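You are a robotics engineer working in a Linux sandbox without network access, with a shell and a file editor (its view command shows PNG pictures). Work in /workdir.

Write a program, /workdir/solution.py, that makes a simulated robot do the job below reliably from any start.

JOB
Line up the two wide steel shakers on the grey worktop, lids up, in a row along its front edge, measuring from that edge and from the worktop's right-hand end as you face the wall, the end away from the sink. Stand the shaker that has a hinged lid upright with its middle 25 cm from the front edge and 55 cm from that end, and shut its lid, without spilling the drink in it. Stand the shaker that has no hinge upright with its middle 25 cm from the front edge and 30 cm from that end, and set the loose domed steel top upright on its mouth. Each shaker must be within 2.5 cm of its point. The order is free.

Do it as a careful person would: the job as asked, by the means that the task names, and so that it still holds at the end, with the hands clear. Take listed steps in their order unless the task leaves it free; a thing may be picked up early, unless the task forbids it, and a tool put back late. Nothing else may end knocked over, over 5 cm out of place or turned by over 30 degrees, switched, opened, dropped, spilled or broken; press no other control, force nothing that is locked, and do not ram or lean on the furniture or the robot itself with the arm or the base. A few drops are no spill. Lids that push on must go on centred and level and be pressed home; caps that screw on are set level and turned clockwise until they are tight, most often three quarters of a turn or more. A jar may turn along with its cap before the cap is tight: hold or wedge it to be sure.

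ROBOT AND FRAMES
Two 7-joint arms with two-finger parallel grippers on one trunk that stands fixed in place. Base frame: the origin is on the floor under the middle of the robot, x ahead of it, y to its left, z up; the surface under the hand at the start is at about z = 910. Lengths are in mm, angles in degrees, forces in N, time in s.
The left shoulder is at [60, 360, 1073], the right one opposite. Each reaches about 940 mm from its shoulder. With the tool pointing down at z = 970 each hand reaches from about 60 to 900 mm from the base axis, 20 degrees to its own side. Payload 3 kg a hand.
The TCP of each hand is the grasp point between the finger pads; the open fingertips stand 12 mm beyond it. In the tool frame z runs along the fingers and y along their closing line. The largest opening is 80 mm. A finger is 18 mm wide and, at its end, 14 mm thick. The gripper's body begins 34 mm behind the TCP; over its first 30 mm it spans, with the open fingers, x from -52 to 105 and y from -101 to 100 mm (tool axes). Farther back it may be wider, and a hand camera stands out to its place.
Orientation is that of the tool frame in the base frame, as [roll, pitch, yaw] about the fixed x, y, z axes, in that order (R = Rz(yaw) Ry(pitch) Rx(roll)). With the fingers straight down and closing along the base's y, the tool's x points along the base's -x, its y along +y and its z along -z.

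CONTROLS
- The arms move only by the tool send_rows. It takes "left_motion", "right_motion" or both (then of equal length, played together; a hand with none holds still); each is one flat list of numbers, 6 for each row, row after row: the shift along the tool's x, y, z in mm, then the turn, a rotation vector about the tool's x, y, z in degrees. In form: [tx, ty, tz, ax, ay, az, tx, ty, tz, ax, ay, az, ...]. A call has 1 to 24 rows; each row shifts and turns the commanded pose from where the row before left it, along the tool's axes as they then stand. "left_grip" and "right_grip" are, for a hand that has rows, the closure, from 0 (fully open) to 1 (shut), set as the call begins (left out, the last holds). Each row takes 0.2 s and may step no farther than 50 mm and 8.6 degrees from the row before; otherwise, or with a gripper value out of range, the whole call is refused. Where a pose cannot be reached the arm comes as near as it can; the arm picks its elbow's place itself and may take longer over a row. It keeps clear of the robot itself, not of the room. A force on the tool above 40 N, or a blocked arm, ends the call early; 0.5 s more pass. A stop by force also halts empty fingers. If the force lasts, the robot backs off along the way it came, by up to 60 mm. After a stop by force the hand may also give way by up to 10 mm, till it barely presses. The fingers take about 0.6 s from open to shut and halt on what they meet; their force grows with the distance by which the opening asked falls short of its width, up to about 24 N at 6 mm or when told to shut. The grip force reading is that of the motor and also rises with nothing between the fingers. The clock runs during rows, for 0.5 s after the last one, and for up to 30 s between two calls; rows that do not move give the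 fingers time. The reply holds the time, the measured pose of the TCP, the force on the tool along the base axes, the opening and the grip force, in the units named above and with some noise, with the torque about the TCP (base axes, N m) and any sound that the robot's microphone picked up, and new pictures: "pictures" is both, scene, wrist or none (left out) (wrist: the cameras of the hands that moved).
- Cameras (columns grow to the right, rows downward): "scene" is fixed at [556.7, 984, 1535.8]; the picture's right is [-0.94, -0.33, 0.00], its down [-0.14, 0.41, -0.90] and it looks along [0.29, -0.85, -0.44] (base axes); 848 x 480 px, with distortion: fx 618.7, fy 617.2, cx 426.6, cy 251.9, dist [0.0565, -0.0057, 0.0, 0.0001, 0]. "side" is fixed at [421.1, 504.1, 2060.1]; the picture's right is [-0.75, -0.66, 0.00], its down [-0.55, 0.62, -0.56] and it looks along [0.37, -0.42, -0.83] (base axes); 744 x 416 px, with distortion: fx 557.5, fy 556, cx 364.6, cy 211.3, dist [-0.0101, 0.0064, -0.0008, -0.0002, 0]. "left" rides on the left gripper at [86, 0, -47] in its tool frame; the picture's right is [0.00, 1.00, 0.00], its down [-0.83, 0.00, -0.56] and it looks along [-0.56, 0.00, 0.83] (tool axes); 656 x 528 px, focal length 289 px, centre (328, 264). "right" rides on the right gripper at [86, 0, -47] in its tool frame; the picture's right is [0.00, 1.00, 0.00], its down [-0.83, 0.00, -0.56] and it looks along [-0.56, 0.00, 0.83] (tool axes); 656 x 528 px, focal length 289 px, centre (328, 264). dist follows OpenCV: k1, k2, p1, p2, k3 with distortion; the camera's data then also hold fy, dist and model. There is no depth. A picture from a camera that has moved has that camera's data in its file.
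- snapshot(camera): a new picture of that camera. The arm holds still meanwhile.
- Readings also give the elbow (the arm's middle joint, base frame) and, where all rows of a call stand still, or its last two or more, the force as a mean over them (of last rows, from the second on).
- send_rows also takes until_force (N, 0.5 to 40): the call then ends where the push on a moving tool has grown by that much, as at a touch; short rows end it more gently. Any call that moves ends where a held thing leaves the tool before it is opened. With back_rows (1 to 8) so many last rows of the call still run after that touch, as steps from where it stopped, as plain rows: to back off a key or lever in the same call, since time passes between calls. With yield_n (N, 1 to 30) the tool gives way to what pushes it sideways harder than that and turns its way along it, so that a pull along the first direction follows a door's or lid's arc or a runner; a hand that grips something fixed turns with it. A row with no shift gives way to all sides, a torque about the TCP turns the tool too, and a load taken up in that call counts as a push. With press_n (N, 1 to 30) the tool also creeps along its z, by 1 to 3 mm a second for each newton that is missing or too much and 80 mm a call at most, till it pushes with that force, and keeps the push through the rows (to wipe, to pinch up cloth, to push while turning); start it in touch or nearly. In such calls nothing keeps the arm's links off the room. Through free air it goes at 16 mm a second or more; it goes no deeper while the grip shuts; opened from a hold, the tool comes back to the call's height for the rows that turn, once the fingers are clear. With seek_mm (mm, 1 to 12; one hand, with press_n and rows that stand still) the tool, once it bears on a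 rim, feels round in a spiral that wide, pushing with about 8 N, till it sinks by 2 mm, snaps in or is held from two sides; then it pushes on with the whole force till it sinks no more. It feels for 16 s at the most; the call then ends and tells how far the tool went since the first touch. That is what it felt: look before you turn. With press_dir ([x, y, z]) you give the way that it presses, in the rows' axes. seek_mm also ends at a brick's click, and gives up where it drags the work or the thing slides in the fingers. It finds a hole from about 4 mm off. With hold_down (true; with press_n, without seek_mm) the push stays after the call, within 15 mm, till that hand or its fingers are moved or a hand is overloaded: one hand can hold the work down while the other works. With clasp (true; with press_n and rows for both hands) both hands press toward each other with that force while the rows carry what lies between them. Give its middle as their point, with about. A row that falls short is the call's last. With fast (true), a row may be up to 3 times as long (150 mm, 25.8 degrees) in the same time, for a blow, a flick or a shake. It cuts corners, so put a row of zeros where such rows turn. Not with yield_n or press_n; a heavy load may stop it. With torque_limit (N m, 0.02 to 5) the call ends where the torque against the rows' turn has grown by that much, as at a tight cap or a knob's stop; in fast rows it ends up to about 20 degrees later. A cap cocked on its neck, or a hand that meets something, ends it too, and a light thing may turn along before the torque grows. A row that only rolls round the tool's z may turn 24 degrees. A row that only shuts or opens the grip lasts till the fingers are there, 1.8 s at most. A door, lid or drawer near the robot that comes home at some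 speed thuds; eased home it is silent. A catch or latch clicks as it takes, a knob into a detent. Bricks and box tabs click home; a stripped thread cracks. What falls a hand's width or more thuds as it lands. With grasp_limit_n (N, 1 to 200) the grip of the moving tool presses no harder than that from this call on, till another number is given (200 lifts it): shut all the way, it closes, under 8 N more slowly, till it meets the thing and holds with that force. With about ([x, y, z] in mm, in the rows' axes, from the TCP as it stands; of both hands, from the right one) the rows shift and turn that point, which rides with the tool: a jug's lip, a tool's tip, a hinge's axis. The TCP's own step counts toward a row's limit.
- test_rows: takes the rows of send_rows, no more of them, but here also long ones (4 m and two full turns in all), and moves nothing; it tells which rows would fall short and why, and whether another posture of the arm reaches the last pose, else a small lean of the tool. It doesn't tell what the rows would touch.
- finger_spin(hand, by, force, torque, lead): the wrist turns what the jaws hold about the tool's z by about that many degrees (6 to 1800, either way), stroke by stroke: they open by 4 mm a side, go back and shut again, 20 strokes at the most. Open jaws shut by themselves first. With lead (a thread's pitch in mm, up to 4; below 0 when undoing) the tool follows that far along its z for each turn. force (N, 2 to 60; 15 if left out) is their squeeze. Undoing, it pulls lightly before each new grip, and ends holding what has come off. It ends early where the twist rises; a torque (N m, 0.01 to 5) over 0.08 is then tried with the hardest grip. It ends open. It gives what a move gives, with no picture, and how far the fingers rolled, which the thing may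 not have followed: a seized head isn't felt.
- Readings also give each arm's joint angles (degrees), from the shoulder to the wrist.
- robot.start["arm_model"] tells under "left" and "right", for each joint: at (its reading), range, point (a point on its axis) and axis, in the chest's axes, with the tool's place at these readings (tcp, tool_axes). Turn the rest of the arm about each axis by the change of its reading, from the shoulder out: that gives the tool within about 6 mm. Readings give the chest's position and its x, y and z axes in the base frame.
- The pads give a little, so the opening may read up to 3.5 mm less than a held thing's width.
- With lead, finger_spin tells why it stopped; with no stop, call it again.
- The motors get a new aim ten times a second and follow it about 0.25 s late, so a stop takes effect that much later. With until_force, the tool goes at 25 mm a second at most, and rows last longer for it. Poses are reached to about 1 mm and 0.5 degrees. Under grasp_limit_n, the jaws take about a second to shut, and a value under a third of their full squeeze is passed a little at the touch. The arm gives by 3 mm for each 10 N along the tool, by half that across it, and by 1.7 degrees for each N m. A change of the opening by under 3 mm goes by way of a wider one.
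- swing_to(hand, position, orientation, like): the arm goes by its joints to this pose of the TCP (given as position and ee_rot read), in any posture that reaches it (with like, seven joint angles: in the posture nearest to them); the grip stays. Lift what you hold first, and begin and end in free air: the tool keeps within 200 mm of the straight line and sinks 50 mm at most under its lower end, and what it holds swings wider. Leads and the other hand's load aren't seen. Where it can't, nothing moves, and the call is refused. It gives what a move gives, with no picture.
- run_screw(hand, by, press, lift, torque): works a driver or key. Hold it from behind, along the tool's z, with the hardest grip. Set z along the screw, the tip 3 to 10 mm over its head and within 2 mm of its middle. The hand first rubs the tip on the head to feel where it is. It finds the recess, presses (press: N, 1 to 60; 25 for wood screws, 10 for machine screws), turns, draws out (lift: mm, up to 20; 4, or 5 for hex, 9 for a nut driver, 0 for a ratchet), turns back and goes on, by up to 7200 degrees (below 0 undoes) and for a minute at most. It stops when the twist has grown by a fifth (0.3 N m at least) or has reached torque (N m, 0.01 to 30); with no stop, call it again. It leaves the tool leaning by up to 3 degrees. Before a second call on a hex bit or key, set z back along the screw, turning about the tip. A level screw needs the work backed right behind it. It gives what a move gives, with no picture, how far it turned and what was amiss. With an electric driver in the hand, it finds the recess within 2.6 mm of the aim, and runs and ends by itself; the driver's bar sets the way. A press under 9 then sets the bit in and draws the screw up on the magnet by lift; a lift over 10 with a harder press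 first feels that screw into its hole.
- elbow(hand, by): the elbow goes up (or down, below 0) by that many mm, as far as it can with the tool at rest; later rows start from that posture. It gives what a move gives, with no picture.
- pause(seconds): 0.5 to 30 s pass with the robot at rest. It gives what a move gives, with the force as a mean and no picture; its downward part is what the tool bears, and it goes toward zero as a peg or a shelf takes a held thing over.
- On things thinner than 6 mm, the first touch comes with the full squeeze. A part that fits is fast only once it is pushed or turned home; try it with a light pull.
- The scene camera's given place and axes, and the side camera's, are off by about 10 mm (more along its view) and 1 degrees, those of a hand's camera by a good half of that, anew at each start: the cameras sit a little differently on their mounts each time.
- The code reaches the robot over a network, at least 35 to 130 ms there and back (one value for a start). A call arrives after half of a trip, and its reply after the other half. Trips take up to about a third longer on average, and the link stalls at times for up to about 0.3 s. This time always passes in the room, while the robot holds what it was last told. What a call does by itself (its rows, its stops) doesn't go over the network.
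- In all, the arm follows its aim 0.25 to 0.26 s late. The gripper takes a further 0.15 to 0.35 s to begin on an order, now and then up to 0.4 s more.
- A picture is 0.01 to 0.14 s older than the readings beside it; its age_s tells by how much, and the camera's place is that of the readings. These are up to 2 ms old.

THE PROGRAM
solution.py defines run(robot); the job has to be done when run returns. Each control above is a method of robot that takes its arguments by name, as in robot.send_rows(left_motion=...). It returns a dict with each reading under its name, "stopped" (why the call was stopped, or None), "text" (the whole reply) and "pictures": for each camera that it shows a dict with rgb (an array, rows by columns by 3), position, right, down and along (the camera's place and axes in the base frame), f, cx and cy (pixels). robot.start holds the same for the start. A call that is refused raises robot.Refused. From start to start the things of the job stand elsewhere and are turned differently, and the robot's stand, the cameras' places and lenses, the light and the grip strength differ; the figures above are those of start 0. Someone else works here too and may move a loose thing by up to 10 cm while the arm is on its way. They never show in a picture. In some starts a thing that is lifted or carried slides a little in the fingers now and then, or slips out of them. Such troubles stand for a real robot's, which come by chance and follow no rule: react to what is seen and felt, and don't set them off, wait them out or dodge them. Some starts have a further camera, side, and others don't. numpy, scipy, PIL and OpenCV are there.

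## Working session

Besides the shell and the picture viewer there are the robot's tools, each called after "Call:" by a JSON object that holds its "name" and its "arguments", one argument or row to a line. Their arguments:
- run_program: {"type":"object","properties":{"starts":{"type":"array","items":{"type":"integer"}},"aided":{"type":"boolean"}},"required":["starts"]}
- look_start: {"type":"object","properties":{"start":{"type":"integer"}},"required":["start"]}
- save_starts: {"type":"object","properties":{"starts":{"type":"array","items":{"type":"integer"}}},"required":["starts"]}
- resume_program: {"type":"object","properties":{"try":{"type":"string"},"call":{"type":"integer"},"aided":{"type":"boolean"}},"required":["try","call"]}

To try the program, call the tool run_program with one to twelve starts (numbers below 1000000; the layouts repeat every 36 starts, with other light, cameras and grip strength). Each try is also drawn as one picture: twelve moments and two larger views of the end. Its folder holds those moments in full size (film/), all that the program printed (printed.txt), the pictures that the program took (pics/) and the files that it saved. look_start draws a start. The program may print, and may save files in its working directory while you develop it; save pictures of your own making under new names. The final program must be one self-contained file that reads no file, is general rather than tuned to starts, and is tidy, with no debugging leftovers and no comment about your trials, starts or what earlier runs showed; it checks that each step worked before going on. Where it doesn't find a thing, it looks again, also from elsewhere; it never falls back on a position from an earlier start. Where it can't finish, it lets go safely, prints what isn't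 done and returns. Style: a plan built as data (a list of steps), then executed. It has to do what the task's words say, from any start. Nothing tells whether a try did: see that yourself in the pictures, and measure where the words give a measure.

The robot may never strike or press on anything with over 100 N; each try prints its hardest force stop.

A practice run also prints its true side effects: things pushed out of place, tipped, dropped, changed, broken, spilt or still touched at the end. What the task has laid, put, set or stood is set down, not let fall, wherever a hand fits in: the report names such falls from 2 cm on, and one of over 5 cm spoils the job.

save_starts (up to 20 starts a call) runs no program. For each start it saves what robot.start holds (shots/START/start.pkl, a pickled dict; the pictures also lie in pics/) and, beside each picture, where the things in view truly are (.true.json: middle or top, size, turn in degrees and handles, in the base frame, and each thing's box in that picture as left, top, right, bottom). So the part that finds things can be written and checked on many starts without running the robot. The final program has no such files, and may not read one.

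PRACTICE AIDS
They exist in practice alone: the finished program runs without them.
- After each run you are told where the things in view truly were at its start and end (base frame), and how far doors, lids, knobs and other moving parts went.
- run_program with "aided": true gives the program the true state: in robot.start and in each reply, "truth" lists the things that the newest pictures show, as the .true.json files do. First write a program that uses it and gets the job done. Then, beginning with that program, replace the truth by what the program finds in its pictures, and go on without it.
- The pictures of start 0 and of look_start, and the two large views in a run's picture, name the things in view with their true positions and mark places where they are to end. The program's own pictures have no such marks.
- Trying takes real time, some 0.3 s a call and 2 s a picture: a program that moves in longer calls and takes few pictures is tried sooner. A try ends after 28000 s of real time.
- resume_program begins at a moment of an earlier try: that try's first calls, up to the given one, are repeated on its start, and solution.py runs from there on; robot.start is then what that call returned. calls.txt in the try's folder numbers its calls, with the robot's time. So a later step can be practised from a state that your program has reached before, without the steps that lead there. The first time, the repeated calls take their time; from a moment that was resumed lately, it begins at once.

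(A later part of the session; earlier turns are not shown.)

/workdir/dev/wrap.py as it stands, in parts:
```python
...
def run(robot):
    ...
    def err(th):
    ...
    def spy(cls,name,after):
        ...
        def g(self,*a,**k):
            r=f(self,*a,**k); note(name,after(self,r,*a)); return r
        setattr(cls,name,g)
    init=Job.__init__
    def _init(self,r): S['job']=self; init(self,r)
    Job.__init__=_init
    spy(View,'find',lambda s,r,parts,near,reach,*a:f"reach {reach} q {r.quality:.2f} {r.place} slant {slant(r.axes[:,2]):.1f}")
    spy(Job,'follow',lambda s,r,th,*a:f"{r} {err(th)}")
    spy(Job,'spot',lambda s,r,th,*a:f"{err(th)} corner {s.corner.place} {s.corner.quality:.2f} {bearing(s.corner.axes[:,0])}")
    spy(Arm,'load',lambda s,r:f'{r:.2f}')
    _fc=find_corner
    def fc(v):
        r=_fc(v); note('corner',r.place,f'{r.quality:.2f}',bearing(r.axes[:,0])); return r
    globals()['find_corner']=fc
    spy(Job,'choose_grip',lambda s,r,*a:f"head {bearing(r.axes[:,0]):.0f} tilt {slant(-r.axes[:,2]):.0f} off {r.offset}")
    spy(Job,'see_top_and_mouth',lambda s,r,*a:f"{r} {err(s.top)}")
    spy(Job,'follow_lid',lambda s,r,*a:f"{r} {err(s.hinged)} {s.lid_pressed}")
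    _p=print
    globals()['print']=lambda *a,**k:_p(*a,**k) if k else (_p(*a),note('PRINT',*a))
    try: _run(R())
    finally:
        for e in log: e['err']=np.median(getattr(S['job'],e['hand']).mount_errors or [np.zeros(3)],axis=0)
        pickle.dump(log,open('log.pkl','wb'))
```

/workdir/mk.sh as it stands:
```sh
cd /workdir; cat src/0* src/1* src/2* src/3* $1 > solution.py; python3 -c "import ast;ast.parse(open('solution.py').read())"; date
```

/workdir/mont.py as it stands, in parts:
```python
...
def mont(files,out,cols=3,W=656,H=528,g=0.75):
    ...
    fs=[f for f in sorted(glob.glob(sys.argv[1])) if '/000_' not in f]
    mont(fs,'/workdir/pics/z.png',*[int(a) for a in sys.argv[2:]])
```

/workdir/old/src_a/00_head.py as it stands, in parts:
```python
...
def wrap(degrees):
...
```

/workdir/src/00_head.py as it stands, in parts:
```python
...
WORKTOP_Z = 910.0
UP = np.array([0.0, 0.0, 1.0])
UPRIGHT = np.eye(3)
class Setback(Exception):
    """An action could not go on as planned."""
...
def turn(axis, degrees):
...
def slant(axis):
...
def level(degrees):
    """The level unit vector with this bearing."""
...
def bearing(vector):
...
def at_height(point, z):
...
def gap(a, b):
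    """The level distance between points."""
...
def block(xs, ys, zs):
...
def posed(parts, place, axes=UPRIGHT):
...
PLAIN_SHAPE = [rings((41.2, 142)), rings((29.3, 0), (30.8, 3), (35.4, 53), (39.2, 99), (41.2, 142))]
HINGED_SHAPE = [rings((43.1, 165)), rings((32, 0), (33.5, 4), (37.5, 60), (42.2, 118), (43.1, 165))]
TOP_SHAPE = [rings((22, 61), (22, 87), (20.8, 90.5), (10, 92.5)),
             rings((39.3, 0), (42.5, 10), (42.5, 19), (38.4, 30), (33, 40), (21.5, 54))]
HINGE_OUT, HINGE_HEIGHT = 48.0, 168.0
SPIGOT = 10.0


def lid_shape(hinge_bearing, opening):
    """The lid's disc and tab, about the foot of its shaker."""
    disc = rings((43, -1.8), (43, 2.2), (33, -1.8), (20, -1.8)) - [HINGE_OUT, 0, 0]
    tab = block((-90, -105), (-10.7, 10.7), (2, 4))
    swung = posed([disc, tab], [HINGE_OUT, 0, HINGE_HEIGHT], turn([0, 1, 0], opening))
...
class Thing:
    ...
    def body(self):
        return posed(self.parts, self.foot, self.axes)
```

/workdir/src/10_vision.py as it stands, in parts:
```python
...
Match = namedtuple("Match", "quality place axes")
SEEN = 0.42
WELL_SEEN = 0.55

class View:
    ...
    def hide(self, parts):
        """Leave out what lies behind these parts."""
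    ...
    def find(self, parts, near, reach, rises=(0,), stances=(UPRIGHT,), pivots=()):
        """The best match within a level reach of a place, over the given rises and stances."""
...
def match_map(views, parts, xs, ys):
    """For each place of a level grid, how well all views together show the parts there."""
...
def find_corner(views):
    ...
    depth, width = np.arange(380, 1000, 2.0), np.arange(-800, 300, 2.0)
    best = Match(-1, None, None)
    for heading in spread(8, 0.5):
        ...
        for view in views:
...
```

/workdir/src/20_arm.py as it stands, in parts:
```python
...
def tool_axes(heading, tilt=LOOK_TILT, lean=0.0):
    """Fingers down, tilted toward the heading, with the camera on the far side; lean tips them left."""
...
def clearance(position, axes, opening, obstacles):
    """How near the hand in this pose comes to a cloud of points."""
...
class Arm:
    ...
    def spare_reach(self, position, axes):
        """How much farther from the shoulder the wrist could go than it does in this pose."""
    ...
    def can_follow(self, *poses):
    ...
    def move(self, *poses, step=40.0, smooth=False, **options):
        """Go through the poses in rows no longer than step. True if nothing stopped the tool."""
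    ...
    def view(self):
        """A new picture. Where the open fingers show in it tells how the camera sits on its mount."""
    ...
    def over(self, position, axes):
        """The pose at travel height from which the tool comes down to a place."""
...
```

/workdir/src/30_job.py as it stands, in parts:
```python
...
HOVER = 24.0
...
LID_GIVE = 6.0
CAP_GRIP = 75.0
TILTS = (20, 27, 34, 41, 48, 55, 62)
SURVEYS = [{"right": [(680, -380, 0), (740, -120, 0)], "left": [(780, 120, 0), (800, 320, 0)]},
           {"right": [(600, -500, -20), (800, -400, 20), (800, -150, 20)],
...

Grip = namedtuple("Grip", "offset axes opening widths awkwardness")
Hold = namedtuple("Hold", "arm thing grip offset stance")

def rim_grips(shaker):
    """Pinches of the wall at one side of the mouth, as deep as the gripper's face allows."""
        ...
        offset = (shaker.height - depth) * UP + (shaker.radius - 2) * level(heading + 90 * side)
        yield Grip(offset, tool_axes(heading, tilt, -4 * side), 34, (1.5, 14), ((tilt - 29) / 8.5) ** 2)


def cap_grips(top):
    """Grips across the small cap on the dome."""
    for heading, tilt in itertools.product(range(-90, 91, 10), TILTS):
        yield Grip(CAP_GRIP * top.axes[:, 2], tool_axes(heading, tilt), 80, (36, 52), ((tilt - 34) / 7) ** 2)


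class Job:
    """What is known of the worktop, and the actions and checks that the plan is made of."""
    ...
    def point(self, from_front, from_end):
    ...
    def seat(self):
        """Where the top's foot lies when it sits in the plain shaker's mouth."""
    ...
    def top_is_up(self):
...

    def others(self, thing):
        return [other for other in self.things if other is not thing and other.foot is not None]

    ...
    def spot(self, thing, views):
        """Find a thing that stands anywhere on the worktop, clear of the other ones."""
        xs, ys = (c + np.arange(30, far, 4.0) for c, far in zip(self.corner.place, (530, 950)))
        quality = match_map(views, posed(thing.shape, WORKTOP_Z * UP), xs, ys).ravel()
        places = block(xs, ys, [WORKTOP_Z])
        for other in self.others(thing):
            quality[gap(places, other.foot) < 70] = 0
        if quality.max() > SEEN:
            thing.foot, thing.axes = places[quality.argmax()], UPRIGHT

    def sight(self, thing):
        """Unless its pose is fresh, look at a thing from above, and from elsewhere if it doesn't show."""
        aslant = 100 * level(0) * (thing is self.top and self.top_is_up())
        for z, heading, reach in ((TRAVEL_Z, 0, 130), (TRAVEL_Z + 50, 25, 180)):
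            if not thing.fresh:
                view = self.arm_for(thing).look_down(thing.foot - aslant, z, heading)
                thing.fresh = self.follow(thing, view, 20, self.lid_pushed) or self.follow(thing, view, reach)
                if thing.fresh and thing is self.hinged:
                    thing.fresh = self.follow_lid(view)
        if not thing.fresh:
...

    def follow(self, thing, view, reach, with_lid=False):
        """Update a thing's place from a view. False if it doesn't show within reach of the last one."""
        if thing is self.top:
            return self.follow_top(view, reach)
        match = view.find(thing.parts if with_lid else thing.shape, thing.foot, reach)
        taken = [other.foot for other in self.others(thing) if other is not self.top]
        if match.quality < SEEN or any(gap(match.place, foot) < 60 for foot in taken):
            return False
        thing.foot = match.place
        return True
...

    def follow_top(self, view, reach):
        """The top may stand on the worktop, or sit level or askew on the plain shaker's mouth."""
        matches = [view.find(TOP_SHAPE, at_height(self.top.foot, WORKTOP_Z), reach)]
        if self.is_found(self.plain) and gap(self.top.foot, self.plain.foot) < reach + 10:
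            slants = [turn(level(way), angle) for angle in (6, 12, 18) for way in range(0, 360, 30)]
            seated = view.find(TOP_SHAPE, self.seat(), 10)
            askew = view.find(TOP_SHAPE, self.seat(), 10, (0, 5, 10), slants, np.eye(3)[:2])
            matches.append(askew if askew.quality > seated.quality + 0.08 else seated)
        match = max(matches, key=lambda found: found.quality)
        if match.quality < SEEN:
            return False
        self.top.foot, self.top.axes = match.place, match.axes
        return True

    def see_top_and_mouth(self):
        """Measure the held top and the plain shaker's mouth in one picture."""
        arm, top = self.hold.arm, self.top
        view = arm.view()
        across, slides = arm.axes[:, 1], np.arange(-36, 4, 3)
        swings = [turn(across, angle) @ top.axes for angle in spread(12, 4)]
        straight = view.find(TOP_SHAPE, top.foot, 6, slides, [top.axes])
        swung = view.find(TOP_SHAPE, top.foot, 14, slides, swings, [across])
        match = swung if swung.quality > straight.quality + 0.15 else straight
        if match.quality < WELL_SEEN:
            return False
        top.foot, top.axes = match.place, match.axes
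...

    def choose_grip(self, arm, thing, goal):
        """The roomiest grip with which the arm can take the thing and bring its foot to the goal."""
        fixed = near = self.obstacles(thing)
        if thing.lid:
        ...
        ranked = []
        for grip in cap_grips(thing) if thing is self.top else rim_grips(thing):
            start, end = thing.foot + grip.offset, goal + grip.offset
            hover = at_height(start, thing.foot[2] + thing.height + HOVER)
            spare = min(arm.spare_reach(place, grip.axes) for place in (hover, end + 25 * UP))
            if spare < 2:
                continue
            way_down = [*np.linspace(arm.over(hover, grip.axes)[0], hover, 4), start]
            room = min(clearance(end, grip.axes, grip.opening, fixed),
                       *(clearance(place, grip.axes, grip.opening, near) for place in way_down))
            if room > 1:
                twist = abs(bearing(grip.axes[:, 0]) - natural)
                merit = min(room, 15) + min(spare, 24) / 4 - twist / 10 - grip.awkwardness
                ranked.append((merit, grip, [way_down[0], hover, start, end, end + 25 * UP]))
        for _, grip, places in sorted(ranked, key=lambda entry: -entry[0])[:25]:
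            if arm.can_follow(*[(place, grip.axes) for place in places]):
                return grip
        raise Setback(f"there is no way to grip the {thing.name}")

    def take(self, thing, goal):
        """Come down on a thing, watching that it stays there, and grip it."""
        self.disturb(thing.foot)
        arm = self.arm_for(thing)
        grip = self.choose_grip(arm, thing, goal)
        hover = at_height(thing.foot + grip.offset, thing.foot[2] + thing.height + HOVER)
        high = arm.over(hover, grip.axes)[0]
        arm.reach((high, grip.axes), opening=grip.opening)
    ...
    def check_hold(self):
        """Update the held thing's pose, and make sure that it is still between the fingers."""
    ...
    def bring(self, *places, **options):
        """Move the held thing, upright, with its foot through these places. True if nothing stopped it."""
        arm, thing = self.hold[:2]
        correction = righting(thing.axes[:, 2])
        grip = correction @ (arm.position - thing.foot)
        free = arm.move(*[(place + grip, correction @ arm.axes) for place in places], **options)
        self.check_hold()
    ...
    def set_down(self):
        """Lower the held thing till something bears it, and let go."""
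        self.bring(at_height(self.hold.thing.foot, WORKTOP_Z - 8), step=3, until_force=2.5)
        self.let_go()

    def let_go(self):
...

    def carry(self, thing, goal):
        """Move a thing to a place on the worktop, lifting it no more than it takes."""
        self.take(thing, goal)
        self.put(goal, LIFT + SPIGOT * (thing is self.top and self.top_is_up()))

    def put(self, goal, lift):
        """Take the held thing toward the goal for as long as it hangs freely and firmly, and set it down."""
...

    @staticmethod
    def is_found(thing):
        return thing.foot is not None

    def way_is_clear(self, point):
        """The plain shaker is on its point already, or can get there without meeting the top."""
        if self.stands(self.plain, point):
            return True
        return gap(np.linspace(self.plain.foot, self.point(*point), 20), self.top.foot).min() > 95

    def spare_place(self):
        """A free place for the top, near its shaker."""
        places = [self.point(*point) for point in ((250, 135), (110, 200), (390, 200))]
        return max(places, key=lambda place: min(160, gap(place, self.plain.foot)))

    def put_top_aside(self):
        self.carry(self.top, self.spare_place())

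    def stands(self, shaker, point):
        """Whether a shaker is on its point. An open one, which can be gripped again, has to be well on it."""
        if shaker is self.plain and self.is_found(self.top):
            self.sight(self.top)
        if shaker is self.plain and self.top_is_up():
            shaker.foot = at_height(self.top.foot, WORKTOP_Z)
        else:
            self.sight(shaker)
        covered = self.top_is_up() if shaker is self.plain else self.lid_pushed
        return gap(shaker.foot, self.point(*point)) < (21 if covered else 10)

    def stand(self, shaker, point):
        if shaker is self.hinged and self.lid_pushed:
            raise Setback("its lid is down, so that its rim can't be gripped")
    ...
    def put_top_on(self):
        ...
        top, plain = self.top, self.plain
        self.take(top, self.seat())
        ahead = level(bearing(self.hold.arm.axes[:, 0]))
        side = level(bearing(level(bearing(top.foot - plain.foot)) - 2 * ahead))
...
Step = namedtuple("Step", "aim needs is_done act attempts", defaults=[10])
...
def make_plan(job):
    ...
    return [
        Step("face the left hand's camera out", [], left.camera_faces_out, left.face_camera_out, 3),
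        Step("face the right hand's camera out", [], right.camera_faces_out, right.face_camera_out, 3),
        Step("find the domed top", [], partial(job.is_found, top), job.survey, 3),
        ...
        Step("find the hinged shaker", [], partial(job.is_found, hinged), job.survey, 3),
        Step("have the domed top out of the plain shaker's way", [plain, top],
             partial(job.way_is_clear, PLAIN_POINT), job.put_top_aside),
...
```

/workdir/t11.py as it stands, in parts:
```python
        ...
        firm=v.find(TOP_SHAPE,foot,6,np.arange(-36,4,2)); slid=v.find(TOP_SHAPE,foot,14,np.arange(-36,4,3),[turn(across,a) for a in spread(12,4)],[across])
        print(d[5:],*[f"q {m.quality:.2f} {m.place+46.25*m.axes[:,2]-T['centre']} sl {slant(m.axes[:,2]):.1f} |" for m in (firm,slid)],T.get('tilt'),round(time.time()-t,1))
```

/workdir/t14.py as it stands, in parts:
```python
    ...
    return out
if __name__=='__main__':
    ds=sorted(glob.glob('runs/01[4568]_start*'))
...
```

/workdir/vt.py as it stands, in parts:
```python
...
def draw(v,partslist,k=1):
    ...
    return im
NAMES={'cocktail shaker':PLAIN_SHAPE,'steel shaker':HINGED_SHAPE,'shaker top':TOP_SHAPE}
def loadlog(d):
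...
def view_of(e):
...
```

```bash
cd /workdir && cp -r src old/src_d && python3 - <<'E'
def edit(p,*pairs):
    s=open(p).read()
    for a,b in pairs:
        assert s.count(a)==1,(s.count(a),a)
        s=s.replace(a,b)
    open(p,'w').write(s)
edit('src/00_head.py',
('''SPIGOT = 10.0
''','''SPIGOT = 10.0

# The top rests on its side with the cap dipping, and with the middle of its foot at this height.
LYING_SLANT, LYING_Z = 104.0, WORKTOP_Z + 45.8
LYING = [turn(UP, way) @ turn([0, 1, 0], LYING_SLANT) for way in range(0, 360, 10)]
ASKEW = [turn(level(way), angle) for angle in (6, 12, 18) for way in range(0, 360, 30)]
'''),
('''        return posed(self.parts, self.foot, self.axes)
''','''        return posed(self.parts, self.foot, self.axes)

    @property
    def middle(self):
        return self.foot + self.height / 2 * self.axes[:, 2]

    @property
    def span(self):
        """The lowest and the highest level of the thing without its lid."""
        heights = np.vstack(posed(self.shape, self.foot, self.axes))[:, 2]
        return heights.min(), heights.max()
'''))
edit('src/30_job.py',
('CAP_GRIP = 75.0\n','CAP_GRIP = 72.0\nSWING_Z = WORKTOP_Z + 95.0\n'),
('''SURVEYS = [''','''SPARE_POINTS = [(250, 135), (110, 190), (390, 190), (110, 425)]
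SURVEYS = ['''),
('"offset axes opening widths awkwardness")','"offset axes opening widths awkwardness route")'),
('def rim_grips(shaker):','def rim_grips(shaker, goal):'),
('''        yield Grip(offset, tool_axes(heading, tilt, -4 * side), 34, (1.5, 14), ((tilt - 29) / 8.5) ** 2)
''','''        axes = tool_axes(heading, tilt, -4 * side)
        route = [(goal + offset + lift * UP, axes) for lift in (0, 25)]
        yield Grip(offset, axes, 34, (1.5, 14), ((tilt - 29) / 8.5) ** 2, route)
'''),
('''def cap_grips(top):
    """Grips across the small cap on the dome."""
    for heading, tilt in itertools.product(range(-90, 91, 10), TILTS):
        yield Grip(CAP_GRIP * top.axes[:, 2], tool_axes(heading, tilt), 80, (36, 52), ((tilt - 34) / 7) ** 2)
''','''def cap_grips(top, goal):
    """Grips across the small cap on the dome."""
    for heading, tilt in itertools.product(range(-90, 91, 10), TILTS):
        offset, axes = CAP_GRIP * top.axes[:, 2], tool_axes(heading, tilt)
        route = [(goal + offset + lift * UP, axes) for lift in (0, 25)]
        yield Grip(offset, axes, 80, (36, 52), ((tilt - 34) / 7) ** 2, route)


def righting_grips(top, goals):
    """Grips across the cap of the lying top, with routes that swing it most of the way up over a goal."""
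    offset = CAP_GRIP * top.axes[:, 2]
    cap = top.foot + offset
    for heading, tilts, last_tilt in ((bearing(offset), (-18, -10, -2), 62), (bearing(-offset), (48, 38, 28), -45)):
        for tilt, last_heading, goal in itertools.product(tilts, (30, 0, -45, -90), goals):
            stages = np.linspace([*cap[:2], heading, tilt], [*goal[:2], last_heading, last_tilt], 7)
            route = [(np.array([x, y, SWING_Z]), tool_axes(*angles)) for x, y, *angles in stages]
            slant_left = LYING_SLANT - abs(last_tilt - tilt)
            effort = gap(cap, goal) / 50 + abs(last_heading - heading) / 30
            yield Grip(offset, tool_axes(heading, tilt), 80, (36, 52), (slant_left / 10) ** 2 + effort, route)
'''),
('''    def others(self, thing):''','''    def top_is_at_mouth(self):
        return self.is_found(self.plain) and gap(self.top.foot, self.plain.foot) < 60

    def others(self, thing):'''),
('''        """Find a thing that stands anywhere on the worktop, clear of the other ones."""
        xs, ys = (c + np.arange(30, far, 4.0) for c, far in zip(self.corner.place, (530, 950)))
        quality = match_map(views, posed(thing.shape, WORKTOP_Z * UP), xs, ys).ravel()
        places = block(xs, ys, [WORKTOP_Z])
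        for other in self.others(thing):
            quality[gap(places, other.foot) < 70] = 0
        if quality.max() > SEEN:
            thing.foot, thing.axes = places[quality.argmax()], UPRIGHT
''','''        """Find a thing anywhere on the worktop, clear of the other ones. The top may lie on its side."""
        xs, ys = (c + np.arange(30, far, 4.0) for c, far in zip(self.corner.place, (530, 950)))
        best = SEEN
        for z, axes in [(WORKTOP_Z, UPRIGHT)] + [(LYING_Z, axes) for axes in LYING if thing is self.top]:
            places = block(xs, ys, [z])
            quality = match_map(views, posed(thing.shape, z * UP, axes), xs, ys).ravel()
            quality *= self.is_free(thing, places, axes)
            if quality.max() > best:
                best, thing.foot, thing.axes = quality.max(), places[quality.argmax()], axes
            if best > WELL_SEEN and thing.axes is UPRIGHT:
                break

    def is_free(self, thing, foot, axes):
        """Whether a thing can be in this pose on the worktop, given where the shakers stand."""
        middle = foot + thing.height / 2 * axes[:, 2]
        return np.all([gap(middle, other.foot) > 60 for other in self.others(thing) if other is not self.top], axis=0)
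'''),
('''        aslant = 100 * level(0) * (thing is self.top and self.top_is_up())
''','''        aslant = 100 * level(0) * (thing is self.top and self.top_is_at_mouth())
'''),
('''                thing.fresh = self.follow(thing, view, 20, self.lid_pushed) or self.follow(thing, view, reach)
                if thing.fresh and thing is self.hinged:
''','''                if thing is self.top:
                    thing.fresh = self.follow_top(view, 20) or self.follow_top(view, reach)
                else:
                    thing.fresh = self.follow(thing, view, 20, self.lid_pushed) or self.follow(thing, view, reach)
                if thing.fresh and thing is self.hinged:
'''),
('''        if thing is self.top:
            return self.follow_top(view, reach)
        match = view.find(thing.parts if with_lid else thing.shape, thing.foot, reach)
        taken = [other.foot for other in self.others(thing) if other is not self.top]
        if match.quality < SEEN or any(gap(match.place, foot) < 60 for foot in taken):
            return False
''','''        match = view.find(thing.parts if with_lid else thing.shape, thing.foot, reach, stances=[thing.axes])
        if match.quality < SEEN or not (thing is self.top or self.is_free(thing, match.place, match.axes)):
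            return False
'''),
('''        """The top may stand on the worktop, or sit level or askew on the plain shaker's mouth."""
        matches = [view.find(TOP_SHAPE, at_height(self.top.foot, WORKTOP_Z), reach)]
        if self.is_found(self.plain) and gap(self.top.foot, self.plain.foot) < reach + 10:
            slants = [turn(level(way), angle) for angle in (6, 12, 18) for way in range(0, 360, 30)]
            seated = view.find(TOP_SHAPE, self.seat(), 10)
            askew = view.find(TOP_SHAPE, self.seat(), 10, (0, 5, 10), slants, np.eye(3)[:2])
            matches.append(askew if askew.quality > seated.quality + 0.08 else seated)
        match = max(matches, key=lambda found: found.quality)
        if match.quality < SEEN:
            return False
        self.top.foot, self.top.axes = match.place, match.axes
        return True
''','''        """The top may stand or lie on the worktop, or sit level or askew on the plain shaker's mouth."""
        top = self.top
        standing = view.find(TOP_SHAPE, at_height(top.foot, WORKTOP_Z), reach)
        lying = view.find(TOP_SHAPE, at_height(top.foot, LYING_Z), reach + 45, stances=LYING, pivots=[UP])
        matches = [match for match in (standing, lying) if self.is_free(top, match.place, match.axes)]
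        if self.top_is_at_mouth():
            seated = view.find(TOP_SHAPE, self.seat(), 10)
            askew = view.find(TOP_SHAPE, self.seat(), 10, (0, 5, 10), ASKEW, np.eye(3)[:2])
            on_mouth = askew if askew.quality > seated.quality + 0.08 else seated
            if on_mouth.quality > view.find(PLAIN_SHAPE, self.plain.foot, 6).quality:
                matches.append(on_mouth)
        match = max(matches, key=lambda found: found.quality, default=None)
        if match is None or match.quality < WELL_SEEN:
            return False
        top.foot, top.axes = match.place, match.axes
        return True
'''),
('''    def choose_grip(self, arm, thing, goal):
        """The roomiest grip with which the arm can take the thing and bring its foot to the goal."""
''','''    def choose_grip(self, arm, thing, grips):
        """The roomiest of the grips that the arm can reach and whose route it can follow."""
'''),
('''        for grip in cap_grips(thing) if thing is self.top else rim_grips(thing):
            start, end = thing.foot + grip.offset, goal + grip.offset
            hover = at_height(start, thing.foot[2] + thing.height + HOVER)
            spare = min(arm.spare_reach(place, grip.axes) for place in (hover, end + 25 * UP))
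            if spare < 2:
                continue
            way_down = [*np.linspace(arm.over(hover, grip.axes)[0], hover, 4), start]
            room = min(clearance(end, grip.axes, grip.opening, fixed),
                       *(clearance(place, grip.axes, grip.opening, near) for place in way_down))
''','''        for grip in grips:
            start = thing.foot + grip.offset
            hover = at_height(start, thing.span[1] + HOVER)
            spare = min(arm.spare_reach(*pose) for pose in [(hover, grip.axes), *grip.route])
            if spare < 2:
                continue
            way_down = [(place, grip.axes) for place in [*np.linspace(arm.over(hover, grip.axes)[0], hover, 4), start]]
            room = min(*(clearance(*pose, grip.opening, near) for pose in way_down),
                       *(clearance(*pose, grip.opening, fixed) for pose in grip.route))
'''),
('''[way_down[0], hover, start, end, end + 25 * UP]))
        for _, grip, places in sorted(ranked, key=lambda entry: -entry[0])[:25]:
            if arm.can_follow(*[(place, grip.axes) for place in places]):
''','''[way_down[0], *way_down[-2:], *grip.route]))
        for _, grip, poses in sorted(ranked, key=lambda entry: -entry[0])[:40]:
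            if arm.can_follow(*poses):
'''),
('''    def take(self, thing, goal):
        """Come down on a thing, watching that it stays there, and grip it."""
''','''    def take(self, thing, grips):
        """Come down on a thing, watching that it stays there, and take it with one of the grips."""
'''),
('''        grip = self.choose_grip(arm, thing, goal)
        hover = at_height(thing.foot + grip.offset, thing.foot[2] + thing.height + HOVER)
''','''        grip = self.choose_grip(arm, thing, grips)
        hover = at_height(thing.foot + grip.offset, thing.span[1] + HOVER)
'''),
('''        self.bring(at_height(self.hold.thing.foot, WORKTOP_Z - 8), step=3, until_force=2.5)
''','''        arm, thing = self.hold[:2]
        arm.move((arm.position + (WORKTOP_Z - 8 - thing.span[0]) * UP, arm.axes), step=3, until_force=2.5)
        self.check_hold()
'''),
('''        self.take(thing, goal)
        self.put(goal''','''        self.take(thing, self.upright_grips(thing, goal))
        self.put(goal'''),
('''    def carry(self, thing, goal):''','''    def upright_grips(self, thing, goal):
        if self.lies(thing):
            raise Setback(f"the {thing.name} lies on its side")
        return cap_grips(thing, goal) if thing is self.top else rim_grips(thing, goal)

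    def carry(self, thing, goal):'''),
('''    def way_is_clear(self, point):''','''    @staticmethod
    def lies(thing):
        return slant(thing.axes[:, 2]) > 60

    def top_has_room(self):
        """The top is upright, or lies far enough from the plain shaker to be swung up."""
        self.sight(self.top)
        if self.lies(self.top):
            self.sight(self.plain)
        return not self.lies(self.top) or gap(self.top.middle, self.plain.foot) > 170

    def put_plain_aside(self):
        def room(place):
            return gap(np.linspace(self.plain.foot, place, 6)[1:], self.top.middle).min()

        self.carry(self.plain, max((self.point(*point) for point in SPARE_POINTS), key=room))

    def top_is_upright(self):
        self.sight(self.top)
        return not self.lies(self.top)

    def stand_top_up(self):
        """Swing the lying top most of the way up by its cap, and let it settle on its foot."""
        grips = righting_grips(self.top, [self.point(*point) for point in SPARE_POINTS])
        self.take(self.top, [grip for grip in grips if all(
            gap(place, other.foot) > 130 for place, _ in grip.route for other in self.others(self.top))])
        self.hold.arm.move(*self.hold.grip.route, step=20)
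        self.check_hold()
        self.set_down()

    def way_is_clear(self, point):'''),
('''        places = [self.point(*point) for point in ((250, 135), (110, 200), (390, 200))]
''','''        places = [self.point(*point) for point in SPARE_POINTS]
'''),
('''        self.take(top, self.seat())
''','''        self.take(top, self.upright_grips(top, self.seat()))
'''),
('''        Step("have the domed top out of''','''        Step("have room round the domed top if it has fallen", [plain, top], job.top_has_room, job.put_plain_aside, 3),
        Step("have the domed top upright", [top], job.top_is_upright, job.stand_top_up),
        Step("have the domed top out of'''),
('left.face_camera_out, 3)','left.face_camera_out)'),
('right.face_camera_out, 3)','right.face_camera_out)'),
)
E
cat > t15.py <<'E'
from vt import *
from mont import mont
import sys
L=loadlog('runs/018_start210'); ims=[]
for e in L:
    if e['t']<249 or e['hand']!='right' or 'shaker top' not in e['T']: continue
    t=e['T']['shaker top']; c=np.array(t['centre']); v=view_of(e); t0=time.time()
    m=v.find(TOP_SHAPE,at_height(c+[30,-60,0],LYING_Z),175,stances=LYING,pivots=[UP])
    print(e['t'],e['tag'],e['tcp'],f'q {m.quality:.2f}',m.place+46.25*m.axes[:,2]-c,f'{bearing(m.axes[:,2]):.0f}',t.get('handles'),f'{time.time()-t0:.1f}s')
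    if e['t'] in(250.1,255.1,262.5): ims.append(draw(v,[posed(TOP_SHAPE,m.place,m.axes)]))
    if e['t']>380: break
mont(ims,'pics/z.png',3,656,528,1)
E
python3 t15.py
```

```text
250.1 look_down [ 681.3 -361.3 1221.2] q 0.77 [-0.41  0.38  0.61] 102 [[739.0, -193.0, 936.0]] 7.2s
255.1 look_down [ 684.2 -379.2 1268.9] q 0.79 [-0.42 -0.01  0.61] 102 [[739.0, -193.0, 936.0]] 6.3s
262.5 take [ 809.3 -265.9 1152.7] q 0.47 [ 0.1  -0.65  0.61] 103 [[739.0, -193.0, 936.0]] 11.8s
272.3 look_down [ 790.4 -255.8 1219.9] q 0.50 [ 0.39 -0.52  0.61] 103 [[739.0, -193.0, 936.0]] 8.3s
278.9 take [ 833.  -245.1 1145. ] q 0.48 [-1.24 -0.87  0.61] 100 [[739.0, -193.0, 936.0]] 17.4s
290.3 look_down [ 777.4 -249.8 1219.2] q 0.55 [ 1.28 -0.49  0.61] 104 [[739.0, -193.0, 936.0]] 11.2s
296.3 take [ 830.5 -244.2 1146.5] q 0.49 [-0.87 -1.02  0.61] 100 [[739.0, -193.0, 936.0]] 9.3s
308.2 look_down [ 780.3 -247.  1219.8] q 0.54 [ 1.12 -0.5   0.61] 104 [[739.0, -193.0, 936.0]] 6.3s
314.4 take [ 827.5 -243.1 1147.5] q 0.49 [-0.84 -0.97  0.61] 100 [[739.0, -193.0, 936.0]] 10.3s
325.4 look_down [ 778.7 -247.6 1220.8] q 0.52 [ 1.24 -0.17  0.61] 104 [[739.0, -193.0, 936.0]] 6.5s
332.1 take [ 833.8 -244.5 1146.5] q 0.49 [-0.91 -1.    0.61] 100 [[739.0, -193.0, 936.0]] 13.3s
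342.7 look_down [ 780.5 -247.5 1220.8] q 0.52 [ 0.88 -0.49  0.61] 103 [[739.0, -193.0, 936.0]] 8.6s
349.0 take [ 830.7 -242.2 1146.3] q 0.49 [-1.04 -1.08  0.61] 100 [[739.0, -193.0, 936.0]] 15.6s
358.0 look_down [ 795.  -250.8 1219.8] q 0.51 [-0.49 -0.66  0.61] 101 [[739.0, -193.0, 936.0]] 8.4s
360.2 look_down [ 681.9 -254.2 1220.5] q 0.62 [-0.76 -0.46  0.61] 101 [[739.0, -193.0, 936.0]] 8.4s
362.7 look_down [ 688.3 -272.1 1270.8] q 0.59 [-1.11 -0.19  0.61] 101 [[739.0, -193.0, 936.0]] 5.9s
374.1 look_down [ 633.5 -380.8 1270. ] q 0.78 [0.12 0.08 0.61] 102 [[739.0, -193.0, 936.0]] 5.8s
376.5 look_down [ 696.5 -119.8 1270.5] q 0.50 [-0.89  0.85  0.61] 101 [[739.0, -193.0, 936.0]] 4.4s
392.6 look_down [ 557.  -485.1 1269.6] q 0.67 [189.53  74.17   0.61] 51 [[739.0, -193.0, 936.0]] 3.1s
```

```bash
cd /workdir && cat > edit.py <<'E'
def edit(p,*pairs):
    s=open(p).read()
    for a,b in pairs:
        assert s.count(a)==1,(s.count(a),a)
        s=s.replace(a,b)
    open(p,'w').write(s)
def between(p,a,b,new):
    s=open(p).read(); i=s.index(a); j=s.index(b,i); open(p,'w').write(s[:i]+new+s[j:])
E
python3 - <<'E'
from edit import *
between('src/30_job.py','    def follow_top(','    def see_top_and_mouth','''    def follow_top(self, view, reach):
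        """The top may sit on the plain shaker's mouth, or stand or lie on the worktop."""
        top = self.top
        matches = [self.match_on_mouth(view) if self.top_is_at_mouth() else NO_MATCH]
        for shaker in self.others(top):
            view.hide(shaker.body)
        for within in (20, reach):
            if max(match.quality for match in matches) < WELL_SEEN:
                standing = view.find(TOP_SHAPE, at_height(top.foot, WORKTOP_Z), within)
                lying = view.find(TOP_SHAPE, at_height(top.foot, LYING_Z), within + 45, stances=LYING, pivots=[UP])
                matches += [match for match in (standing, lying) if self.is_free(top, match.place, match.axes)]
        match = max(matches, key=lambda found: found.quality)
        if match.quality < SEEN:
            return False
        top.foot, top.axes = match.place, match.axes
        return True

    def match_on_mouth(self, view):
        """How the top sits on the plain shaker, level or askew, unless an empty mouth matches better."""
        seated = view.find(TOP_SHAPE, self.seat(), 10)
        askew = view.find(TOP_SHAPE, self.seat(), 10, (0, 5, 10), ASKEW, np.eye(3)[:2])
        match = askew if askew.quality > seated.quality + 0.08 else seated
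        return match if match.quality > view.find(PLAIN_SHAPE, self.plain.foot, 6).quality else NO_MATCH

''')
edit('src/30_job.py',('self.follow_top(view, 20) or self.follow_top(view, reach)','self.follow_top(view, reach)'))
edit('src/10_vision.py',('''SEEN = 0.42
WELL''','''NO_MATCH = Match(-1, None, None)
SEEN = 0.42
WELL'''),('best = Match(-1, None, None)','best = NO_MATCH'))
E
cat > t16.py <<'E'
from vt import *
import sys
from multiprocessing import Pool
def one(d):
    L=loadlog(d); out=[]; T={}
    for e in L: T.update(e['T'])
    for e in L[-3:]:
        if e['hand']!='right': continue
        v=view_of(e); c=at_height(T['cocktail shaker']['centre'],910); h=at_height(T['steel shaker']['centre'],910)
        v.hide(posed(PLAIN_SHAPE,c)+posed(TOP_SHAPE,c+132*UP)+posed(HINGED_SHAPE+lid_shape(90,0),h))
        a=v.find(TOP_SHAPE,c+[0,-80,0],180); b=v.find(TOP_SHAPE,at_height(c+[0,-80,0],LYING_Z),225,stances=LYING,pivots=[UP])
        out.append(f"{d[5:]} {a.quality:.2f} {a.place-c} {b.quality:.2f} {b.place-c}")
    return out
if __name__=='__main__':
    with Pool(2) as p:
        for o in p.map(one,sorted(glob.glob('runs/016_start*'))): print(*o,sep=' | ')
E
python3 t16.py
```

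```text
016_start129 0.17 [-13.32  29.45   0.  ] 0.32 [-168.41  112.81   45.8 ] | 016_start129 0.09 [ 53.48 -24.24   0.  ] 0.30 [88.79  8.72 45.8 ]
016_start130 0.26 [ -4.79 -33.18   0.  ] 0.26 [ -58.89 -105.3    45.8 ] | 016_start130 0.36 [ 51.82 -24.97   0.  ] 0.41 [ 38.21 -18.18  45.8 ]
016_start131 0.22 [-4.31 33.76  0.  ] 0.23 [10.37 18.34 45.8 ] | 016_start131 0.25 [79.04 17.83  0.  ] 0.35 [33.53 19.32 45.8 ]
016_start132 0.32 [ -7.22 -34.27   0.  ] 0.36 [-14.17 -13.79  45.8 ] | 016_start132 0.41 [ 51.31 -27.12   0.  ] 0.43 [-7.52 12.01 45.8 ]
016_start133 0.20 [-24.1  -20.04   0.  ] 0.24 [-48.01  53.63  45.8 ] | 016_start133 0.16 [ 41.91 -18.2    0.  ] 0.26 [  6.67 -32.58  45.8 ]
016_start134 0.29 [-13.49  34.21   0.  ] 0.28 [-11.35 -26.33  45.8 ] | 016_start134 0.22 [83.39 18.36  0.  ] 0.29 [82.73  1.01 45.8 ]
016_start135 0.23 [  3.81 -33.4    0.  ] 0.20 [-167.89  103.25   45.8 ] | 016_start135 0.19 [ 53.08 -24.73   0.  ] 0.00 [ 18.49 -41.52  45.8 ]
016_start137 0.20 [-25.11 -22.11   0.  ] 0.36 [  59.68 -308.47   45.8 ] | 016_start137 0.04 [ 45.25 -20.69   0.  ] 0.10 [33.62  1.27 45.8 ]
016_start139 0.21 [-11.61  32.52   0.  ] 0.30 [-177.66  121.8    45.8 ] | 016_start139 0.00 [ 50.45 -17.91   0.  ] 0.02 [26.26 -5.07 45.8 ]
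016_start140 0.31 [-15.17 -32.18   0.  ] 0.32 [-15.5  -15.46  45.8 ] | 016_start140 0.35 [ 48.07 -25.95   0.  ] 0.34 [  7.91 -39.13  45.8 ]
016_start141 0.00 [-3.27 25.49  0.  ] 0.30 [-116.97 -211.98   45.8 ] | 016_start141 0.12 [ 52.08 -20.47   0.  ] 0.05 [ 29.06 -15.68  45.8 ]
016_start142 0.26 [ -2.85 -34.64   0.  ] 0.31 [  59.51 -306.35   45.8 ] | 016_start142 0.37 [ 49.71 -27.22   0.  ] 0.34 [ 14.19 -43.33  45.8 ]
```

```bash
cd /workdir && python3 - <<'E'
from edit import *
edit('dev/wrap.py',("    spy(Job,'spot'","    spy(Job,'follow_top',lambda s,r,*a:f\"{r} {err(s.top)} way {bearing(s.top.axes[:,2]):.0f}\")\n    spy(Job,'spot'"),
('off {r.offset}")','off {r.offset} end {r.route[-1][0]} {bearing(r.route[-1][1][:,1])+90:.0f} {slant(-r.route[-1][1][:,2]):.0f}")'))
E
cat > dev/throw.py <<'E'

# ======================= practice: let the top fall so that it ends on its side
_put_top_on=Job.put_top_on
_rng=np.random.default_rng()
def _throw(self):
    if getattr(self,'thrown',0)>=4 or getattr(self,'lay',False): return _put_top_on(self)
    self.thrown=getattr(self,'thrown',0)+1
    top=self.top
    self.take(top,self.upright_grips(top,self.seat()))
    arm=self.hold.arm
    place=self.point(_rng.uniform(170,290),_rng.uniform(120,190))+_rng.uniform(110,170)*UP
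    way=_rng.uniform(0,360)
    arm.move((at_height(arm.position,place[2]),arm.axes),(place,arm.axes),(place,turn(level(way),_rng.uniform(40,55))@arm.axes),step=30)
    print('THROW',round(way))
    self.check_hold(); self.let_go()
Job.put_top_on=_throw
_lies=Job.top_is_upright
def _up(self):
    r=_lies(self)
    if not r: self.lay=True
    return r
Job.top_is_upright=_up
E
sh mk.sh "dev/throw.py dev/wrap.py"
```

```text
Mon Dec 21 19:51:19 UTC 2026
```

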